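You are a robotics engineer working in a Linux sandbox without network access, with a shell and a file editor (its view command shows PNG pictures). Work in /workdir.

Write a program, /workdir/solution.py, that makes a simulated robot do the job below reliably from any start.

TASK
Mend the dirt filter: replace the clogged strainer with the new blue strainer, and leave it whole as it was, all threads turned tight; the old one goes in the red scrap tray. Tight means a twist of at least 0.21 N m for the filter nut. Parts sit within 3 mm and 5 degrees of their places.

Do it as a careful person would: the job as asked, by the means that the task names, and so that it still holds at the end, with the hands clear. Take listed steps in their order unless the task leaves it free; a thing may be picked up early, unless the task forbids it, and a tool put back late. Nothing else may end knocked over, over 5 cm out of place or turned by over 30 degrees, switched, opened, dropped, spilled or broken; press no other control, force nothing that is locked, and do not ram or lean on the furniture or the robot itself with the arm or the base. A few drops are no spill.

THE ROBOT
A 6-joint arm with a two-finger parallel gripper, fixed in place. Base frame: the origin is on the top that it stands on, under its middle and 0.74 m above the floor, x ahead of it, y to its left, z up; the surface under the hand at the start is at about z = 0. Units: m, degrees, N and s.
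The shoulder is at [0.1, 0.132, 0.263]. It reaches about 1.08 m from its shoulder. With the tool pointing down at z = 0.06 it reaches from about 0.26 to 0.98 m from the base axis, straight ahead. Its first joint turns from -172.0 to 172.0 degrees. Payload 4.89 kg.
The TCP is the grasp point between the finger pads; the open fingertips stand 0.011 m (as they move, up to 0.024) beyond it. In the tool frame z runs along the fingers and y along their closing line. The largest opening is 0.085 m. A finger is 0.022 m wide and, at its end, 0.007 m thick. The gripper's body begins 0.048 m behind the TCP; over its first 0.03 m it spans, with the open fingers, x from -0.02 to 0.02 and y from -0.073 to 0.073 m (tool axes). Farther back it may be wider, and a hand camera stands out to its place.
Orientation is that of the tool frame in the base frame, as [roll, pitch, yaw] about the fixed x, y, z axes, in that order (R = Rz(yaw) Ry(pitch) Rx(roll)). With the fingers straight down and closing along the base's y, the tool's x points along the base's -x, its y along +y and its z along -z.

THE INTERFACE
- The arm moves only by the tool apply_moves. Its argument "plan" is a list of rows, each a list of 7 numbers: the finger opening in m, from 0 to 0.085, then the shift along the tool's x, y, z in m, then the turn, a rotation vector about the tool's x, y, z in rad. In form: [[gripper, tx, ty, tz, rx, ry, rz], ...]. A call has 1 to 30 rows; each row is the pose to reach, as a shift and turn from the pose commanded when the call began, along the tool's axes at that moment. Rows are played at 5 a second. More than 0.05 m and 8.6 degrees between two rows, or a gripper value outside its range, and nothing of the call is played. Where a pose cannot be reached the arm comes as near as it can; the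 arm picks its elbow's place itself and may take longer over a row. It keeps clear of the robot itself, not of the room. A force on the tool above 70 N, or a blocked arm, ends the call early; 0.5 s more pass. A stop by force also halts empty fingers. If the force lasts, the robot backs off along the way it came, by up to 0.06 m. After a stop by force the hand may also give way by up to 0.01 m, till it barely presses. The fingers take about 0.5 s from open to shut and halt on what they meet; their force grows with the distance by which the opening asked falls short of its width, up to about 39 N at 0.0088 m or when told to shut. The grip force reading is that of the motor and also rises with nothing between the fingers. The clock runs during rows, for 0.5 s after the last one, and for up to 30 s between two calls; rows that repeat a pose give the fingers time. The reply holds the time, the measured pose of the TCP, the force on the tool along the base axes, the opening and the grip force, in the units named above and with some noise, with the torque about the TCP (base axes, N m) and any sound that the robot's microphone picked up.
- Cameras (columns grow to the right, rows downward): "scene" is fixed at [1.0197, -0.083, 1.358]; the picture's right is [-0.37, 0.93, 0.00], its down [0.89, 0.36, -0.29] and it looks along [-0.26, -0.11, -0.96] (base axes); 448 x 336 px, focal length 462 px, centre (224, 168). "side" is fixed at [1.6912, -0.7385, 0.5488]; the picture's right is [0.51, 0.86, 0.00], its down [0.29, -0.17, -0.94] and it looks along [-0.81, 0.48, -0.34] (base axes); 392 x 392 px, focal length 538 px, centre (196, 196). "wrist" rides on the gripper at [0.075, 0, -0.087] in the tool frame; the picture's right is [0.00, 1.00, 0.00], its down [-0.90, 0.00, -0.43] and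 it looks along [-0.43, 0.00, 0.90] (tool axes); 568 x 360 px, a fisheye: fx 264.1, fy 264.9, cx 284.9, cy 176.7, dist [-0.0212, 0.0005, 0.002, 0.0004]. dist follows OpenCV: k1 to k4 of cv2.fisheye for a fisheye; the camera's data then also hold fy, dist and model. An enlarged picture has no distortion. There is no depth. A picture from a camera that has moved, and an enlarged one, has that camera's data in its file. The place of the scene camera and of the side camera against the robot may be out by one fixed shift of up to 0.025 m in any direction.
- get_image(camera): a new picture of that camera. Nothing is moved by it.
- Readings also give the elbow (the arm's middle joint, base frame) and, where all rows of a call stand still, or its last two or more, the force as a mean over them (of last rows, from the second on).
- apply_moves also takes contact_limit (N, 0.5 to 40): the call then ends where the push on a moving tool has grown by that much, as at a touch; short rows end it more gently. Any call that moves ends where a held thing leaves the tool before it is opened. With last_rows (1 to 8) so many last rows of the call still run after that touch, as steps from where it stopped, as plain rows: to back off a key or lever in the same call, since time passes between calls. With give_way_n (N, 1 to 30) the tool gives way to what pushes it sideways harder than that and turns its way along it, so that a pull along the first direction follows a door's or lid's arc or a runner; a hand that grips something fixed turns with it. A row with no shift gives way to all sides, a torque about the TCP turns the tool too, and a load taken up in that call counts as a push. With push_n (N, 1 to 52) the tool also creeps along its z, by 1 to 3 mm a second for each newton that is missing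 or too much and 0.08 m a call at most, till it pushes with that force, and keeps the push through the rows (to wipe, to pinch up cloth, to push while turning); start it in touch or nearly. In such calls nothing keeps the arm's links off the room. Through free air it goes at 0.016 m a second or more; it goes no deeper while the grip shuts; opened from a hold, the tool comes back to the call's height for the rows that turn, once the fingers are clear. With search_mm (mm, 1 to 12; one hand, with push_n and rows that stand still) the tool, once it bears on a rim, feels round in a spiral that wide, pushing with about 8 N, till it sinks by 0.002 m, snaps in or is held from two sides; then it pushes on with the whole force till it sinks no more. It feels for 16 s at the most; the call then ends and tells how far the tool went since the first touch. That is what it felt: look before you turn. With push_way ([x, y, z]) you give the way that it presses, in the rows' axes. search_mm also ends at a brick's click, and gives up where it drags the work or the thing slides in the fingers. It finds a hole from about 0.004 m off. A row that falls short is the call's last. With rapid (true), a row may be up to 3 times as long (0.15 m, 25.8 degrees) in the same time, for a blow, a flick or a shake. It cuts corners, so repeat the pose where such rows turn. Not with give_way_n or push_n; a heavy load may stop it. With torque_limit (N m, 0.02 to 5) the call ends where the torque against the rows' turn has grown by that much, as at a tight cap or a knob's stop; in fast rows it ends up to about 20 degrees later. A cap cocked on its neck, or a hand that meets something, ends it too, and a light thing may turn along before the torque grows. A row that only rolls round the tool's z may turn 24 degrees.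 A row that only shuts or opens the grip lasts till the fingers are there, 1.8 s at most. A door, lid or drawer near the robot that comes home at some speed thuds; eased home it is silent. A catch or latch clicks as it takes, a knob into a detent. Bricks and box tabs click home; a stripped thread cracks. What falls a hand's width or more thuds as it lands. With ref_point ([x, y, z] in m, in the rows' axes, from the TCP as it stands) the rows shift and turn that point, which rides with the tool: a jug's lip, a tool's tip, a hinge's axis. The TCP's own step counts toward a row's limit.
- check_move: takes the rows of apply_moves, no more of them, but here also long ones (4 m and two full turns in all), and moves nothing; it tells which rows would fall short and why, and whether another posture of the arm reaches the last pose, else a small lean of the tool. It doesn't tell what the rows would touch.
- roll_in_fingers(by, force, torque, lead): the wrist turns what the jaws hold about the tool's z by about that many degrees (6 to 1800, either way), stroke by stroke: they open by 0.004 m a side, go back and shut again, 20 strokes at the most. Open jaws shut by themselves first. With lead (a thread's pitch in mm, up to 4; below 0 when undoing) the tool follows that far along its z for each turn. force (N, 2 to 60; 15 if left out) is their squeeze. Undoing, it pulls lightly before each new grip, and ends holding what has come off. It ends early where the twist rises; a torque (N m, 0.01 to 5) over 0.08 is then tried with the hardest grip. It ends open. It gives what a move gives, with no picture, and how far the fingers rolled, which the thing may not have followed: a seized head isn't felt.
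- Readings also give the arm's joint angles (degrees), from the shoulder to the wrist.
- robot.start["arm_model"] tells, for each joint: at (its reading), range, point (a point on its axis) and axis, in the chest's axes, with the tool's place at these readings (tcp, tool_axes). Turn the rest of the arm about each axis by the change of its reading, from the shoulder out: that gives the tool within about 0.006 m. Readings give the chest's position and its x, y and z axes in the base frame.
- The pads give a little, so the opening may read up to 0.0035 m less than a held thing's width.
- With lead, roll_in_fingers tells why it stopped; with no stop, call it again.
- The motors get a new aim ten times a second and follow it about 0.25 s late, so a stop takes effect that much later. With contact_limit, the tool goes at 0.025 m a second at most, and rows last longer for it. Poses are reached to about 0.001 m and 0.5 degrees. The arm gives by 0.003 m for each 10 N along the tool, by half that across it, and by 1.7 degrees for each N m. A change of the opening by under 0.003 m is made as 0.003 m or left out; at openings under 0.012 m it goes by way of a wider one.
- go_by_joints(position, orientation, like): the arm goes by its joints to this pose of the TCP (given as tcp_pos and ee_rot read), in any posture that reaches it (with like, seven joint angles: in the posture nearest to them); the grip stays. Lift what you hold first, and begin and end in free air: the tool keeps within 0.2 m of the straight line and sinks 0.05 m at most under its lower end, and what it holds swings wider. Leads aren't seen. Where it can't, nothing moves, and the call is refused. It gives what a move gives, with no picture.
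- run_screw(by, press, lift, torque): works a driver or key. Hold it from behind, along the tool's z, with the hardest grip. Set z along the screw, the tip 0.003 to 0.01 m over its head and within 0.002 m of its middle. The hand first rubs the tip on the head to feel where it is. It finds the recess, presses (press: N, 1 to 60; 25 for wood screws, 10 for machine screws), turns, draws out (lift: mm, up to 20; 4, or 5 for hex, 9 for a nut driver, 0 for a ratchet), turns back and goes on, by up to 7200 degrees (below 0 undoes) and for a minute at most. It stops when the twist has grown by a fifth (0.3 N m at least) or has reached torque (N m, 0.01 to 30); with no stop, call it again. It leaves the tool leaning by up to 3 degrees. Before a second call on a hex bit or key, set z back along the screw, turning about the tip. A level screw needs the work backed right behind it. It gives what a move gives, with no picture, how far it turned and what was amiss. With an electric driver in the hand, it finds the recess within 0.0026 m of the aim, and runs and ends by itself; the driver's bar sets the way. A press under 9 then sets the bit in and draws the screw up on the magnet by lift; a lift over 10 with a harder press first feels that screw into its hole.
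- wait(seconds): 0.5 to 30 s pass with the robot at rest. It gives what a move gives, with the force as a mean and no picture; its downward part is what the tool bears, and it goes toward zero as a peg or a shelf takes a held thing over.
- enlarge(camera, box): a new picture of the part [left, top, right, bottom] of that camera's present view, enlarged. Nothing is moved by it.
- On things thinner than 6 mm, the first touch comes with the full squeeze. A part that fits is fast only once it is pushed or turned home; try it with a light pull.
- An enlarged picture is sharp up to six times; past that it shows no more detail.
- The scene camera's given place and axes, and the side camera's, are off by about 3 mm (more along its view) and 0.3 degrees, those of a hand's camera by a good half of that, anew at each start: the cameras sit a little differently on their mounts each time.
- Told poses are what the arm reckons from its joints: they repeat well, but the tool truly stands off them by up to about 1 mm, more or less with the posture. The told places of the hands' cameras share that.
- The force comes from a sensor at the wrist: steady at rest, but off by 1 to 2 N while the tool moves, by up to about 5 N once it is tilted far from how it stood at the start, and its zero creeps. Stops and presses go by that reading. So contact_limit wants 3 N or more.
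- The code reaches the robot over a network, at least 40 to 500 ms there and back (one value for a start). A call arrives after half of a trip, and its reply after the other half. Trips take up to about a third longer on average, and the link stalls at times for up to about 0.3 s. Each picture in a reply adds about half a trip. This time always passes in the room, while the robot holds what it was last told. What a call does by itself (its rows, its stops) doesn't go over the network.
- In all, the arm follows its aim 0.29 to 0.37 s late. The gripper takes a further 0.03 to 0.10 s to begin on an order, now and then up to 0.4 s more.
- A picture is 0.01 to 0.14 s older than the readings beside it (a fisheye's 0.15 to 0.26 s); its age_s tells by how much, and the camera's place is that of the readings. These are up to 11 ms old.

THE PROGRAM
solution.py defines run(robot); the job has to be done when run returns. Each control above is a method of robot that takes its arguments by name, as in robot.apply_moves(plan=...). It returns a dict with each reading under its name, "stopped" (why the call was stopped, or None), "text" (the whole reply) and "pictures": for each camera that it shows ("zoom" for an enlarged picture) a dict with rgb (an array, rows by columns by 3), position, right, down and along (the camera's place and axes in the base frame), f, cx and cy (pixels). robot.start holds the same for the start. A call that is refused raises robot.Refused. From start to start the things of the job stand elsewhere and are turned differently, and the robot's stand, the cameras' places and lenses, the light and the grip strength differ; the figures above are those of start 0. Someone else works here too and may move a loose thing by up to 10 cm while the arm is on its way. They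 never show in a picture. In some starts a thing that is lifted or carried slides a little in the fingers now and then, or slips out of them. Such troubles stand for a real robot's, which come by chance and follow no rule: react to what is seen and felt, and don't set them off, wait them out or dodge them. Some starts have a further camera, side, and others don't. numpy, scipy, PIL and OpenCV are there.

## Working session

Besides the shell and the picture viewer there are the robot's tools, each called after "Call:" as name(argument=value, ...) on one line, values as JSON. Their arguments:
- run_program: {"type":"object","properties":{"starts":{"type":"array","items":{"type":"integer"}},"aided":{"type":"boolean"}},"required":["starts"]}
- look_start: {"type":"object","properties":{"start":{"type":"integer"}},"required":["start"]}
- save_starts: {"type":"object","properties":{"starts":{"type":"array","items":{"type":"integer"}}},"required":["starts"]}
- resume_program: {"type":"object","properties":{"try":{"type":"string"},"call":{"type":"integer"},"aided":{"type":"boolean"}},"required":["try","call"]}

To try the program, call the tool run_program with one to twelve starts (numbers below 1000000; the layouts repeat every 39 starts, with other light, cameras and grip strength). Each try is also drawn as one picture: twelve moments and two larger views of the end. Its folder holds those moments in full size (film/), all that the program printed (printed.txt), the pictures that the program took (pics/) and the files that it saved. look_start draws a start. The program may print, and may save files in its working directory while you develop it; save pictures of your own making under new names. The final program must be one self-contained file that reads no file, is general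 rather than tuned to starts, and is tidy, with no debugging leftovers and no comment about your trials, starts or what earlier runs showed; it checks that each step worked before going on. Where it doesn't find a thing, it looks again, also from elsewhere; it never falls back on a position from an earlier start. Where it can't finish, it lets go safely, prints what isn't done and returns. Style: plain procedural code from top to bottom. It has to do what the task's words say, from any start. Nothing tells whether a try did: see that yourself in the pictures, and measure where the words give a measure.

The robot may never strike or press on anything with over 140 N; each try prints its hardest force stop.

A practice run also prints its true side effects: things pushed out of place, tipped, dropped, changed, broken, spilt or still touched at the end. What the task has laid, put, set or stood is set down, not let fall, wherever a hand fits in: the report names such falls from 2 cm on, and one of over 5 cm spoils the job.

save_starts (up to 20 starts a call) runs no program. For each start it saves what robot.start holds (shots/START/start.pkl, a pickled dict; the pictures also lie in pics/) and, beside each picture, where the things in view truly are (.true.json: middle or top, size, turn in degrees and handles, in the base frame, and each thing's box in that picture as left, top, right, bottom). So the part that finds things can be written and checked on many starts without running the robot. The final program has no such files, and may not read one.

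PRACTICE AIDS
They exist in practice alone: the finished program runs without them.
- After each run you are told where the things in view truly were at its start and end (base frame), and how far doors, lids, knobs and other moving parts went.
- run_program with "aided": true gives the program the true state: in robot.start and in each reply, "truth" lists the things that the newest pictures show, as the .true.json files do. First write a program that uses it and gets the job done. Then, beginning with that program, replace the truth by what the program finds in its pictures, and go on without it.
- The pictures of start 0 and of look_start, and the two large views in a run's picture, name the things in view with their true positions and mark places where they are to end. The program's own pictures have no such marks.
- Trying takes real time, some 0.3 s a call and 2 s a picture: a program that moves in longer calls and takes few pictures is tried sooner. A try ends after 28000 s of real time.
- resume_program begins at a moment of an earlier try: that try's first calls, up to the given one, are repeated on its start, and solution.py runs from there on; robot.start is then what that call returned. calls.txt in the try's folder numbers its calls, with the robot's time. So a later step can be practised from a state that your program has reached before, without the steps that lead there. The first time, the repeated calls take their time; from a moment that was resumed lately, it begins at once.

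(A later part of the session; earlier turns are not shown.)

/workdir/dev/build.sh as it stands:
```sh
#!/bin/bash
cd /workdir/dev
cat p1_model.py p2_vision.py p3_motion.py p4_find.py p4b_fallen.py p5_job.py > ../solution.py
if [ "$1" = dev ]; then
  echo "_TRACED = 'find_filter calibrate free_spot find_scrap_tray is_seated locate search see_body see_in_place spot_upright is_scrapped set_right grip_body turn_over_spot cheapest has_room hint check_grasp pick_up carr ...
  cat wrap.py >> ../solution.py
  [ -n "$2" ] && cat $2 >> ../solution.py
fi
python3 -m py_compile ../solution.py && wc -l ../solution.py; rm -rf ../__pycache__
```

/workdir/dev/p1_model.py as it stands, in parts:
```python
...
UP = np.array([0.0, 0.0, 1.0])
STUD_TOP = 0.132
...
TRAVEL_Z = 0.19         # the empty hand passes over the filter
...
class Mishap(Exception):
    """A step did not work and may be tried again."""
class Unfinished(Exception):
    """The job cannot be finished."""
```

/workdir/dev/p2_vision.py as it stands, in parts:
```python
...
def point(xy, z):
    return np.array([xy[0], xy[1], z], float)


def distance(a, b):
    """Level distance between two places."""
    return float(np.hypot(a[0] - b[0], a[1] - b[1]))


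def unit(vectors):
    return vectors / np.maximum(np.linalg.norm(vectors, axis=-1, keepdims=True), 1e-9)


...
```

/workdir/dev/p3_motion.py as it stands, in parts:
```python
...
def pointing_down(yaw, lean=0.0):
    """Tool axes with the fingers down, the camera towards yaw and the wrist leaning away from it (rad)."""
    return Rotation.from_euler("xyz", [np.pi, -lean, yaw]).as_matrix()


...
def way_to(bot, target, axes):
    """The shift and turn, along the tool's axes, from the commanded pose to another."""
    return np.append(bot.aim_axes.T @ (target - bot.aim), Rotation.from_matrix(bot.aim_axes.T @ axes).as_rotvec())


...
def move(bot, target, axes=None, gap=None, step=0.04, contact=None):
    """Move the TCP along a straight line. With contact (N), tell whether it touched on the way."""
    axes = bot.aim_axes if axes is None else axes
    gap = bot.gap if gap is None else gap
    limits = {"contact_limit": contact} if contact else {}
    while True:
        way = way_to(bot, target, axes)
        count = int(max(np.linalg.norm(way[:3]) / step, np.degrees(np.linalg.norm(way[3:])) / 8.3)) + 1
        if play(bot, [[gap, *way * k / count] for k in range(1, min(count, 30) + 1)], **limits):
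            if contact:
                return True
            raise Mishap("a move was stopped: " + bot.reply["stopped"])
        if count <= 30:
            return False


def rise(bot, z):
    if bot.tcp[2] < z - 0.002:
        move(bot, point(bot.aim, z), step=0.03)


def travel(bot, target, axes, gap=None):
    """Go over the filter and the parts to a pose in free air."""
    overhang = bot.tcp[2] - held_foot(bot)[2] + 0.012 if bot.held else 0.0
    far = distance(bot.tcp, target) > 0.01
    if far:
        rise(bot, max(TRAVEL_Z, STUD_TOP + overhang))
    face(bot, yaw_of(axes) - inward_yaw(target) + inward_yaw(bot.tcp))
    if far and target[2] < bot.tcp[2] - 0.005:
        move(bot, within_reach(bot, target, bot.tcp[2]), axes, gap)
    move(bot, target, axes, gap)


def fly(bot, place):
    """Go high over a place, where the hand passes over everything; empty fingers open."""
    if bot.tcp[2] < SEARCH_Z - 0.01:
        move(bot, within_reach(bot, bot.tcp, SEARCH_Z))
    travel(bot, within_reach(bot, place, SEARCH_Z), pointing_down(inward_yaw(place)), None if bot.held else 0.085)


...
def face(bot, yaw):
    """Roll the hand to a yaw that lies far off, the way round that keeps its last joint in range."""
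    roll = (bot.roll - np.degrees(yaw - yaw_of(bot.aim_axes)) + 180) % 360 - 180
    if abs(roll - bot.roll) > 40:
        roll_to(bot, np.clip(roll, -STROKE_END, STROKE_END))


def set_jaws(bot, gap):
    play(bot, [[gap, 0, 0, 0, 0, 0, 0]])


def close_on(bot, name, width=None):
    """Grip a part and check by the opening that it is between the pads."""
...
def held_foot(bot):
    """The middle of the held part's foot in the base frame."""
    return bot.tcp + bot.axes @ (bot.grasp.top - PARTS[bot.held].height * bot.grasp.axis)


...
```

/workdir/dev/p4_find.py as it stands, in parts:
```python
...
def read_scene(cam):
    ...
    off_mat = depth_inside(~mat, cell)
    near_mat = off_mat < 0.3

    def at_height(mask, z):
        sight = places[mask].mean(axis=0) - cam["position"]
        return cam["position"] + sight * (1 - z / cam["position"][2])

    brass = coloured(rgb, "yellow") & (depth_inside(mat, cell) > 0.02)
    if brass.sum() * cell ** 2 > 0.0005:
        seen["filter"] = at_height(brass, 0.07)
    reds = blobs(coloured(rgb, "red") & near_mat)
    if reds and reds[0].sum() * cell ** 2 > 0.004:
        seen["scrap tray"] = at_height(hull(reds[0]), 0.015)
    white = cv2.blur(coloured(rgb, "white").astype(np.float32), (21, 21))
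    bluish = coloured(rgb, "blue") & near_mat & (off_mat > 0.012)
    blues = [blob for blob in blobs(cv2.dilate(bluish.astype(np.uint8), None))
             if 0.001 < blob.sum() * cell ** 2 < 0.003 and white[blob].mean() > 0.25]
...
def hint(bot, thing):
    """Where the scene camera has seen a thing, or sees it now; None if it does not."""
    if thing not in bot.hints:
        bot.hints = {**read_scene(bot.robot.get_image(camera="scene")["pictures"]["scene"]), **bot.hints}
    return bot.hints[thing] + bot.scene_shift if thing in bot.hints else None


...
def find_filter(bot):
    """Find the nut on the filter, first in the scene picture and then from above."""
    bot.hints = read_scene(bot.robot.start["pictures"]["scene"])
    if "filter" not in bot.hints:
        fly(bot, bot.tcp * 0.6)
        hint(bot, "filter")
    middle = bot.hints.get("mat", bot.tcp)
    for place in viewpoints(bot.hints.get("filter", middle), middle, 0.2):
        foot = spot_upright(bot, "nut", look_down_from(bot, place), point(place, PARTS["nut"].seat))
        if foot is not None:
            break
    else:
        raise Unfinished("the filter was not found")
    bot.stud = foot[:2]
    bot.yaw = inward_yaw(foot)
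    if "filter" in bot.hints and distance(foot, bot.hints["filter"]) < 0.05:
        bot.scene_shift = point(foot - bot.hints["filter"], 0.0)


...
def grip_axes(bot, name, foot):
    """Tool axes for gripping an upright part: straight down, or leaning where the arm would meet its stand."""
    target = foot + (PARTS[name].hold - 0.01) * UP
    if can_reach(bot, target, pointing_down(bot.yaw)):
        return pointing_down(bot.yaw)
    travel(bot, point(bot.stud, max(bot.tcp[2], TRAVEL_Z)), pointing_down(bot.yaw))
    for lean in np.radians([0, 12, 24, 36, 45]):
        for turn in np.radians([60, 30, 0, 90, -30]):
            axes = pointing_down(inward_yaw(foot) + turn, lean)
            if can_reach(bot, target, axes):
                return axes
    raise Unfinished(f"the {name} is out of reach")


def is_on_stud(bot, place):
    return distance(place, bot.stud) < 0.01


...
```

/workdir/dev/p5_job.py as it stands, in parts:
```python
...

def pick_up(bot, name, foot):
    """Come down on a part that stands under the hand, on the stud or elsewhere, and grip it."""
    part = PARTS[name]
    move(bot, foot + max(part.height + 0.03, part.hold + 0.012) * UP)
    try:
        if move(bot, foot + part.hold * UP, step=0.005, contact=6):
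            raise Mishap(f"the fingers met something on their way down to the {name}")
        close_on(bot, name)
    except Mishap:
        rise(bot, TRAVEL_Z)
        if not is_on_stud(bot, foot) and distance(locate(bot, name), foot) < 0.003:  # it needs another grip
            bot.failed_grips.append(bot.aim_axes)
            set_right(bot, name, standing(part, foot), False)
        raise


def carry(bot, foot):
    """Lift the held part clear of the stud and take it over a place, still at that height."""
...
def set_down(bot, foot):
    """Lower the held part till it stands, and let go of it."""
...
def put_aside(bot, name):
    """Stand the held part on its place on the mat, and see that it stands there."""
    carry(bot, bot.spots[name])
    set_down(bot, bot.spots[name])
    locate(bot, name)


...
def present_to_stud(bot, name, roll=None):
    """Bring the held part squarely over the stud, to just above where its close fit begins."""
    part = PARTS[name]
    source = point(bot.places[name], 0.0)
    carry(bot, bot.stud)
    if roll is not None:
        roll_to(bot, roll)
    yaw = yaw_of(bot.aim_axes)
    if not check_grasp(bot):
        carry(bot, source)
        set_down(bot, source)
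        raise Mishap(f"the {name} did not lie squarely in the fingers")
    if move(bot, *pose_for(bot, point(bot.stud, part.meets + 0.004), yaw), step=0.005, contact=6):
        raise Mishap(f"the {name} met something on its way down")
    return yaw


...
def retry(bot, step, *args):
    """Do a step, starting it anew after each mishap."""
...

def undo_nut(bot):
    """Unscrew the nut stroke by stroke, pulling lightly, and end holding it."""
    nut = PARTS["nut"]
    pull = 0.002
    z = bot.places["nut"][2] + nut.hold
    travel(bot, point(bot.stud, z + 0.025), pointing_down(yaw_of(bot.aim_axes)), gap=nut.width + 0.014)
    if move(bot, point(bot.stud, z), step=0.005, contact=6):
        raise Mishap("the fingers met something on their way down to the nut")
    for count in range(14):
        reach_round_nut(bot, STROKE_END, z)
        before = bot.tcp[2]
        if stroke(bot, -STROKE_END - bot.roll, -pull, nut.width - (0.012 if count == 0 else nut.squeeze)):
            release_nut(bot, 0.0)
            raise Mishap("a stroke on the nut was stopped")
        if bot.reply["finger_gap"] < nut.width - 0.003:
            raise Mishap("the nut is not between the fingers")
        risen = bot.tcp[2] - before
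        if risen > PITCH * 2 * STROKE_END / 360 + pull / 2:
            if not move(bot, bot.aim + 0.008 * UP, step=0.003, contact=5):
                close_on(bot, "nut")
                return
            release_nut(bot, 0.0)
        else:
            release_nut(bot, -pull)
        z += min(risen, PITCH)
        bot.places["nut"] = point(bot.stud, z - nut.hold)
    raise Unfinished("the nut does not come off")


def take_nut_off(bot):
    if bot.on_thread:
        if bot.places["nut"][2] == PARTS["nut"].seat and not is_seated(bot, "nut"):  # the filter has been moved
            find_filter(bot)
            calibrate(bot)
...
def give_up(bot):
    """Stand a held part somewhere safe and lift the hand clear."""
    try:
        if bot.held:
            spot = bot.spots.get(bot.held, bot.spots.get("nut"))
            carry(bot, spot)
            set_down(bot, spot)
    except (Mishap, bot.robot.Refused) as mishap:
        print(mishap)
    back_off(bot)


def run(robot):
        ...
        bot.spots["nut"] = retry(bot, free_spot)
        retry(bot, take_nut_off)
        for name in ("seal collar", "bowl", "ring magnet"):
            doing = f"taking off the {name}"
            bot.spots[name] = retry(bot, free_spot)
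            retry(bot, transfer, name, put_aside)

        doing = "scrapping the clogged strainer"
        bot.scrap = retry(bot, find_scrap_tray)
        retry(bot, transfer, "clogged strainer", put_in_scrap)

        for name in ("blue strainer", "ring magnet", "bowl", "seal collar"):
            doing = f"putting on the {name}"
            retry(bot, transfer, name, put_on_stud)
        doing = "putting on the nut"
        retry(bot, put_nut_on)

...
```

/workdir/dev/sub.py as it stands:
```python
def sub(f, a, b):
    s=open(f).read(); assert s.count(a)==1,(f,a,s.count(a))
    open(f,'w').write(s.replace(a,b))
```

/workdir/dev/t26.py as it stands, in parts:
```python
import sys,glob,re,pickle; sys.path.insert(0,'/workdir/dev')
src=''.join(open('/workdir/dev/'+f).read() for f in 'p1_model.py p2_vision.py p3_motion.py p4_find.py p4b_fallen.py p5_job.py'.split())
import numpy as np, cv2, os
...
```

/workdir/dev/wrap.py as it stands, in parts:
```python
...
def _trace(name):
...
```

```bash
cd /workdir/dev && python3 - <<'EOF'
from sub import sub
sub('p3_motion.py','''    while True:
        way = way_to(bot, target, axes)''','''    for _ in range(6):  # a long way takes several calls
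        way = way_to(bot, target, axes)''')
sub('p3_motion.py','''        if count <= 30:
            return False
''','''        if count <= 30:
            break
    return False
''')
sub('p3_motion.py','''def travel(bot, target, axes, gap=None):
    """Go over the filter and the parts to a pose in free air."""
    overhang = bot.tcp[2] - held_foot(bot)[2] + 0.012 if bot.held else 0.0
    far = distance(bot.tcp, target) > 0.01
    if far:
        rise(bot, max(TRAVEL_Z, STUD_TOP + overhang))
''','''def swing_round(bot, target, axes, z):
    """Go to a pose by way of a wide arc, where the elbow clears the robot's stand, and come in at height z."""
    arc = [point(bot.column + 0.55 * unit(place[:2] - bot.column), max(bot.tcp[2], z))
           for place in np.linspace(bot.tcp, target, 3)]
    for place in (*arc, point(arc[-1], z), point(target, z), target):
        move(bot, place, axes)


def travel(bot, target, axes, gap=None):
    """Go over the filter and the parts to a pose in free air. To a high one, the arm comes as near as it can."""
    overhang = bot.tcp[2] - held_foot(bot)[2] + 0.012 if bot.held else 0.0
    clear_z = max(TRAVEL_Z, STUD_TOP + overhang)
    far = distance(bot.tcp, target) > 0.01
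    if far:
        rise(bot, clear_z)
''')
sub('p3_motion.py','''    move(bot, target, axes, gap)


def fly''','''    move(bot, target, axes, gap)
    high = target[2] > 0.28
    if distance(bot.tcp, target) > (0.12 if high else 0.01) and distance(bot.tcp, bot.column) < 0.55:
        swing_round(bot, target, axes, max(clear_z, target[2]))
    if not high and np.linalg.norm(bot.tcp - target) > 0.01:
        raise Mishap("the arm does not get to its place")


def fly''')
sub('p4_find.py','''    if "filter" not in bot.hints:
        fly(bot, bot.tcp * 0.6)
        hint(bot, "filter")
''','')
sub('p4_find.py','cell ** 2 > 0.0005:','cell ** 2 > 0.0003:')
sub('p4_find.py','''    travel(bot, point(bot.stud, max(bot.tcp[2], TRAVEL_Z)), pointing_down(bot.yaw))''','''    travel(bot, point(bot.stud, TRAVEL_Z), pointing_down(bot.yaw))''')
sub('p5_job.py','''        pick_up(bot, name, foot)
    deliver(bot, name)''','''        if name == "nut" and is_on_stud(bot, foot):
            undo_nut(bot)  # it has slipped onto the stud, and may have caught the thread
        else:
            pick_up(bot, name, foot)
    deliver(bot, name)''')
sub('p5_job.py','''            if not move(bot, bot.aim + 0.008 * UP, step=0.003, contact=5):
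                close_on(bot, "nut")
                return
''','''            if not move(bot, bot.aim + 0.008 * UP, step=0.003, contact=5):
                break
''')
sub('p5_job.py','''    raise Unfinished("the nut does not come off")
''','''    else:
        raise Unfinished("the nut does not come off")
    bot.on_thread = False
    close_on(bot, "nut")
    move(bot, bot.aim + 0.012 * UP)
    face(bot, bot.yaw)
''')
sub('p5_job.py','''        undo_nut(bot)
        bot.on_thread = False
        move(bot, bot.aim + 0.012 * UP)
        face(bot, bot.yaw)
''','''        undo_nut(bot)
''')
EOF
sed -n '/^def undo_nut/,/^def start_nut/p' p5_job.py; python3 t21.py 2>&1 | tail -12 | cut -c1-200
```

```text
def undo_nut(bot):
    """Unscrew the nut stroke by stroke, pulling lightly, and end holding it."""
    nut = PARTS["nut"]
    pull = 0.002
    z = bot.places["nut"][2] + nut.hold
    travel(bot, point(bot.stud, z + 0.025), pointing_down(yaw_of(bot.aim_axes)), gap=nut.width + 0.014)
    if move(bot, point(bot.stud, z), step=0.005, contact=6):
        raise Mishap("the fingers met something on their way down to the nut")
    for count in range(14):
        reach_round_nut(bot, STROKE_END, z)
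        before = bot.tcp[2]
        if stroke(bot, -STROKE_END - bot.roll, -pull, nut.width - (0.012 if count == 0 else nut.squeeze)):
            release_nut(bot, 0.0)
            raise Mishap("a stroke on the nut was stopped")
        if bot.reply["finger_gap"] < nut.width - 0.003:
            raise Mishap("the nut is not between the fingers")
        risen = bot.tcp[2] - before
        if risen > PITCH * 2 * STROKE_END / 360 + pull / 2:
            if not move(bot, bot.aim + 0.008 * UP, step=0.003, contact=5):
                break
            release_nut(bot, 0.0)
        else:
            release_nut(bot, -pull)
        z += min(risen, PITCH)
        bot.places["nut"] = point(bot.stud, z - nut.hold)
    else:
        raise Unfinished("the nut does not come off")
    bot.on_thread = False
    close_on(bot, "nut")
    move(bot, bot.aim + 0.012 * UP)
    face(bot, bot.yaw)


def take_nut_off(bot):
    if bot.on_thread:
        if bot.places["nut"][2] == PARTS["nut"].seat and not is_seated(bot, "nut"):  # the filter has been moved
            find_filter(bot)
            calibrate(bot)
        undo_nut(bot)
    transfer(bot, "nut", put_aside)


def start_nut(bot, name):
 125    -    0.014  0.014 | [219. 221.] [0.41 0.5 ] 1.00 | [212. 220.] [0.36 0.52] 1.00
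 126  0.011  0.029  0.018 | [218. 222.] [0.36 0.46] 0.95 | [220. 224.] [0.36 0.44] 1.00
 127  0.017  0.003  0.006 | [222. 227.] [0.31 0.4 ] 1.00 | [219. 223.] [0.37 0.5 ] 1.00
 128  0.031  0.023  0.022 | [218. 222.] [0.34 0.42] 1.00 | [219. 221.] [0.38 0.5 ] 1.00
 129  0.032  0.014  0.011 | [220. 222.] [0.4  0.48] 1.00 | [218. 220.] [0.43 0.51] 1.00
 130  0.035  0.011  0.017 | [220. 224.] [0.41 0.48] 1.00 | [218. 220.] [0.44 0.54] 1.00
 131  0.030  0.013  0.014 | [222. 225.] [0.38 0.46] 1.00 | [219. 222.] [0.36 0.46] 1.00
 132  0.007  0.015  0.018 | [219. 222.] [0.43 0.52] 1.00 | [219. 224.] [0.35 0.44] 1.00
 133  0.027  0.012  0.021 | [220. 223.] [0.38 0.45] 1.00 | [219. 222.] [0.4  0.49] 1.00
 134  0.010  0.014  0.018 | [225. 230.] [0.27 0.37] 1.00 | [220. 223.] [0.36 0.46] 1.00
 135  0.018  0.010  0.017 | [214. 222.] [0.37 0.49] 0.96 | [218. 221.] [0.45 0.55] 1.00
 136  0.030  0.020  0.014 | [220. 225.] [0.4  0.47] 1.00 | [220. 222.] [0.47 0.56] 1.00
```

```bash
cd /workdir/dev && python3 - <<'EOF'
from sub import sub
sub('p5_job.py','''    source = point(bot.places[name], 0.0)
''','')
sub('p5_job.py','''        carry(bot, source)
        set_down(bot, source)
''','''        carry(bot, bot.spots[name])
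        set_down(bot, bot.spots[name])
''')
sub('p5_job.py','''        if name == "nut" and is_on_stud(bot, foot):
''','''        if deliver is not put_aside and not is_on_stud(bot, foot):
            bot.spots[name] = foot  # it can be put back there
        if name == "nut" and is_on_stud(bot, foot):
''')
sub('p5_job.py','''            spot = bot.spots.get(bot.held, bot.spots.get("nut"))
''','''            spot = bot.spots[bot.held]
''')
sub('p5_job.py','''        bot.scrap = retry(bot, find_scrap_tray)''','''        bot.scrap = bot.spots["clogged strainer"] = retry(bot, find_scrap_tray)''')
EOF
cat > x_test.py <<'EOF'
_ff = find_filter; _once = {}
def find_filter(bot):
    if not _once.get('f'):
        _once['f'] = 1; fly(bot, bot.tcp * 0.6)
    return _ff(bot)
_face = face
def face(bot, yaw):
    if bot.held == 'nut' and not _once.get('n'):
        _once['n'] = 1; bot.held = None; set_jaws(bot, 0.04); bot.places['nut'] = point(bot.tcp, 0.0)
        raise Mishap('test: nut released over the stud')
    return _face(bot, yaw)
_cg = check_grasp
def check_grasp(bot):
    if bot.held == 'nut' and is_on_stud(bot, bot.tcp) and not _once.get('m'):
        _once['m'] = 1; bot.held = None; set_jaws(bot, 0.04); bot.places['nut'] = point(bot.tcp, 0.0)
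        raise Mishap('test: nut released over the stud')
    return _cg(bot)
_trace('swing_round')
EOF
./build.sh dev x_test.py
```

```text
1427 ../solution.py
```

Call:
run_program(starts=[26,20,163], aided=true)

```text
start 26: the program ran to its end; ended at 72 s after 78 calls; force stops 0; side effects: none; picture: runs/032_start26/film.png
truly, at the start (base frame, m): filter head middle [0.041, 0.53, 0.066], turned -105.0 degrees; blue strainer middle [-0.093, 0.321, 0.027], turned -148.0 degrees; filter bowl middle [0.041, 0.53, 0.08], turned -105.0 degrees; seal collar middle [0.041, 0.53, 0.118], turned -105.0 degrees; filter nut middle [0.041, 0.53, 0.131], turned -105.0 degrees; scrap top [0.291, 0.849, 0.004], turned -130.0 degrees; dirt filter leaflet middle [0.22, 0.307, 0.133], turned -117.0 degrees
truly, at the end (base frame, m): filter head middle [0.041, 0.53, 0.066], turned -105.0 degrees; blue strainer middle [-0.093, 0.321, 0.027], turned -148.0 degrees; filter bowl middle [0.041, 0.53, 0.08], turned -105.0 degrees; seal collar middle [0.041, 0.53, 0.118], turned -105.0 degrees; filter nut middle [0.041, 0.53, 0.131], turned -105.0 degrees; scrap top [0.291, 0.849, 0.004], turned -130.0 degrees; dirt filter leaflet middle [0.22, 0.307, 0.133], turned -117.0 degrees
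the arm does not get to its place; trying again
the arm does not get to its place; trying again
the arm does not get to its place; trying again
the arm does not get to its place; trying again
the arm does not get to its place; trying again
the arm does not get to its place; trying again
the arm does not get to its place; trying again
the arm does not get to its place; trying again
Not done: finding the filter, and all that comes after it (a step kept failing).

start 20: the program ran to its end; ended at 741 s after 497 calls; force stops 0; side effects: none; picture: runs/032_start20/film.png
truly, at the start (base frame, m): filter head middle [0.272, -0.493, 0.066], turned 135.0 degrees; blue strainer middle [0.06, -0.379, 0.027], turned 138.0 degrees; filter bowl middle [0.272, -0.493, 0.08], turned 135.0 degrees; seal collar middle [0.272, -0.493, 0.118], turned 135.0 degrees; filter nut middle [0.272, -0.493, 0.131], turned 135.0 degrees; scrap top [0.559, -0.716, 0.004], turned 142.0 degrees; red scrap tray middle [0.559, -0.716, 0.015], turned 142.0 degrees
truly, at the end (base frame, m): filter head middle [0.271, -0.493, 0.066], turned 145.0 degrees; blue strainer middle [0.271, -0.494, 0.069], turned 145.0 degrees; filter bowl middle [0.271, -0.493, 0.08], turned -154.0 degrees; seal collar middle [0.271, -0.493, 0.118], turned 148.0 degrees; filter nut middle [0.271, -0.493, 0.131], turned -24.0 degrees; clogged strainer middle [0.557, -0.716, 0.027], turned 136.0 degrees; scrap top [0.559, -0.716, 0.004], turned 142.0 degrees; dirt filter leaflet middle [0.002, -0.607, 0.133], turned 139.0 degrees; spares tray middle [0.06, -0.379, 0.007], turned 138.0 degrees
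test: nut released over the stud; trying again
the bowl slipped out of the fingers; trying again
the bowl slipped out of the fingers; trying again
test: nut released over the stud; trying again
Done: the blue strainer is in, the nut is tight and the clogged strainer is in the scrap tray.

start 163: the program ran to its end; ended at 809 s after 460 calls; force stops 0; side effects: none; picture: runs/032_start163/film.png
truly, at the start (base frame, m): filter head middle [0.002, 0.544, 0.066], turned -116.0 degrees; blue strainer middle [-0.064, 0.334, 0.027], turned -115.0 degrees; filter bowl middle [0.002, 0.544, 0.08], turned -116.0 degrees; seal collar middle [0.002, 0.544, 0.118], turned -116.0 degrees; filter nut middle [0.002, 0.544, 0.131], turned -116.0 degrees; scrap top [0.275, 0.864, 0.004], turned -128.0 degrees; dirt filter leaflet middle [0.226, 0.379, 0.133], turned -128.0 degrees
truly, at the end (base frame, m): filter head middle [0.002, 0.543, 0.066], turned -110.0 degrees; blue strainer middle [0.002, 0.543, 0.069], turned -27.0 degrees; filter bowl middle [0.002, 0.544, 0.08], turned -108.0 degrees; seal collar middle [0.002, 0.543, 0.118], turned -107.0 degrees; filter nut middle [0.002, 0.543, 0.131], turned -63.0 degrees; clogged strainer middle [0.274, 0.863, 0.027], turned -112.0 degrees; scrap top [0.275, 0.865, 0.004], turned -128.0 degrees; dirt filter leaflet middle [0.226, 0.379, 0.133], turned -128.0 degrees; spares tray middle [-0.063, 0.335, 0.007], turned -115.0 degrees
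test: nut released over the stud; trying again
the blue strainer slipped out of the fingers; trying again
test: nut released over the stud; trying again
Done: the blue strainer is in, the nut is tight and the clogged strainer is in the scrap tray.
```

```bash
cd /workdir && wc -l dev/p*.py && cat dev/x_test.py
```

```text
   85 dev/p1_model.py
  251 dev/p2_vision.py
  177 dev/p3_motion.py
  323 dev/p4_find.py
  166 dev/p4b_fallen.py
  330 dev/p5_job.py
 1332 total
_ff = find_filter; _once = {}
def find_filter(bot):
    if not _once.get('f'):
        _once['f'] = 1; fly(bot, bot.tcp * 0.6)
    return _ff(bot)
_face = face
def face(bot, yaw):
    if bot.held == 'nut' and not _once.get('n'):
        _once['n'] = 1; bot.held = None; set_jaws(bot, 0.04); bot.places['nut'] = point(bot.tcp, 0.0)
        raise Mishap('test: nut released over the stud')
    return _face(bot, yaw)
_cg = check_grasp
def check_grasp(bot):
    if bot.held == 'nut' and is_on_stud(bot, bot.tcp) and not _once.get('m'):
        _once['m'] = 1; bot.held = None; set_jaws(bot, 0.04); bot.places['nut'] = point(bot.tcp, 0.0)
        raise Mishap('test: nut released over the stud')
    return _cg(bot)
_trace('swing_round')
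```

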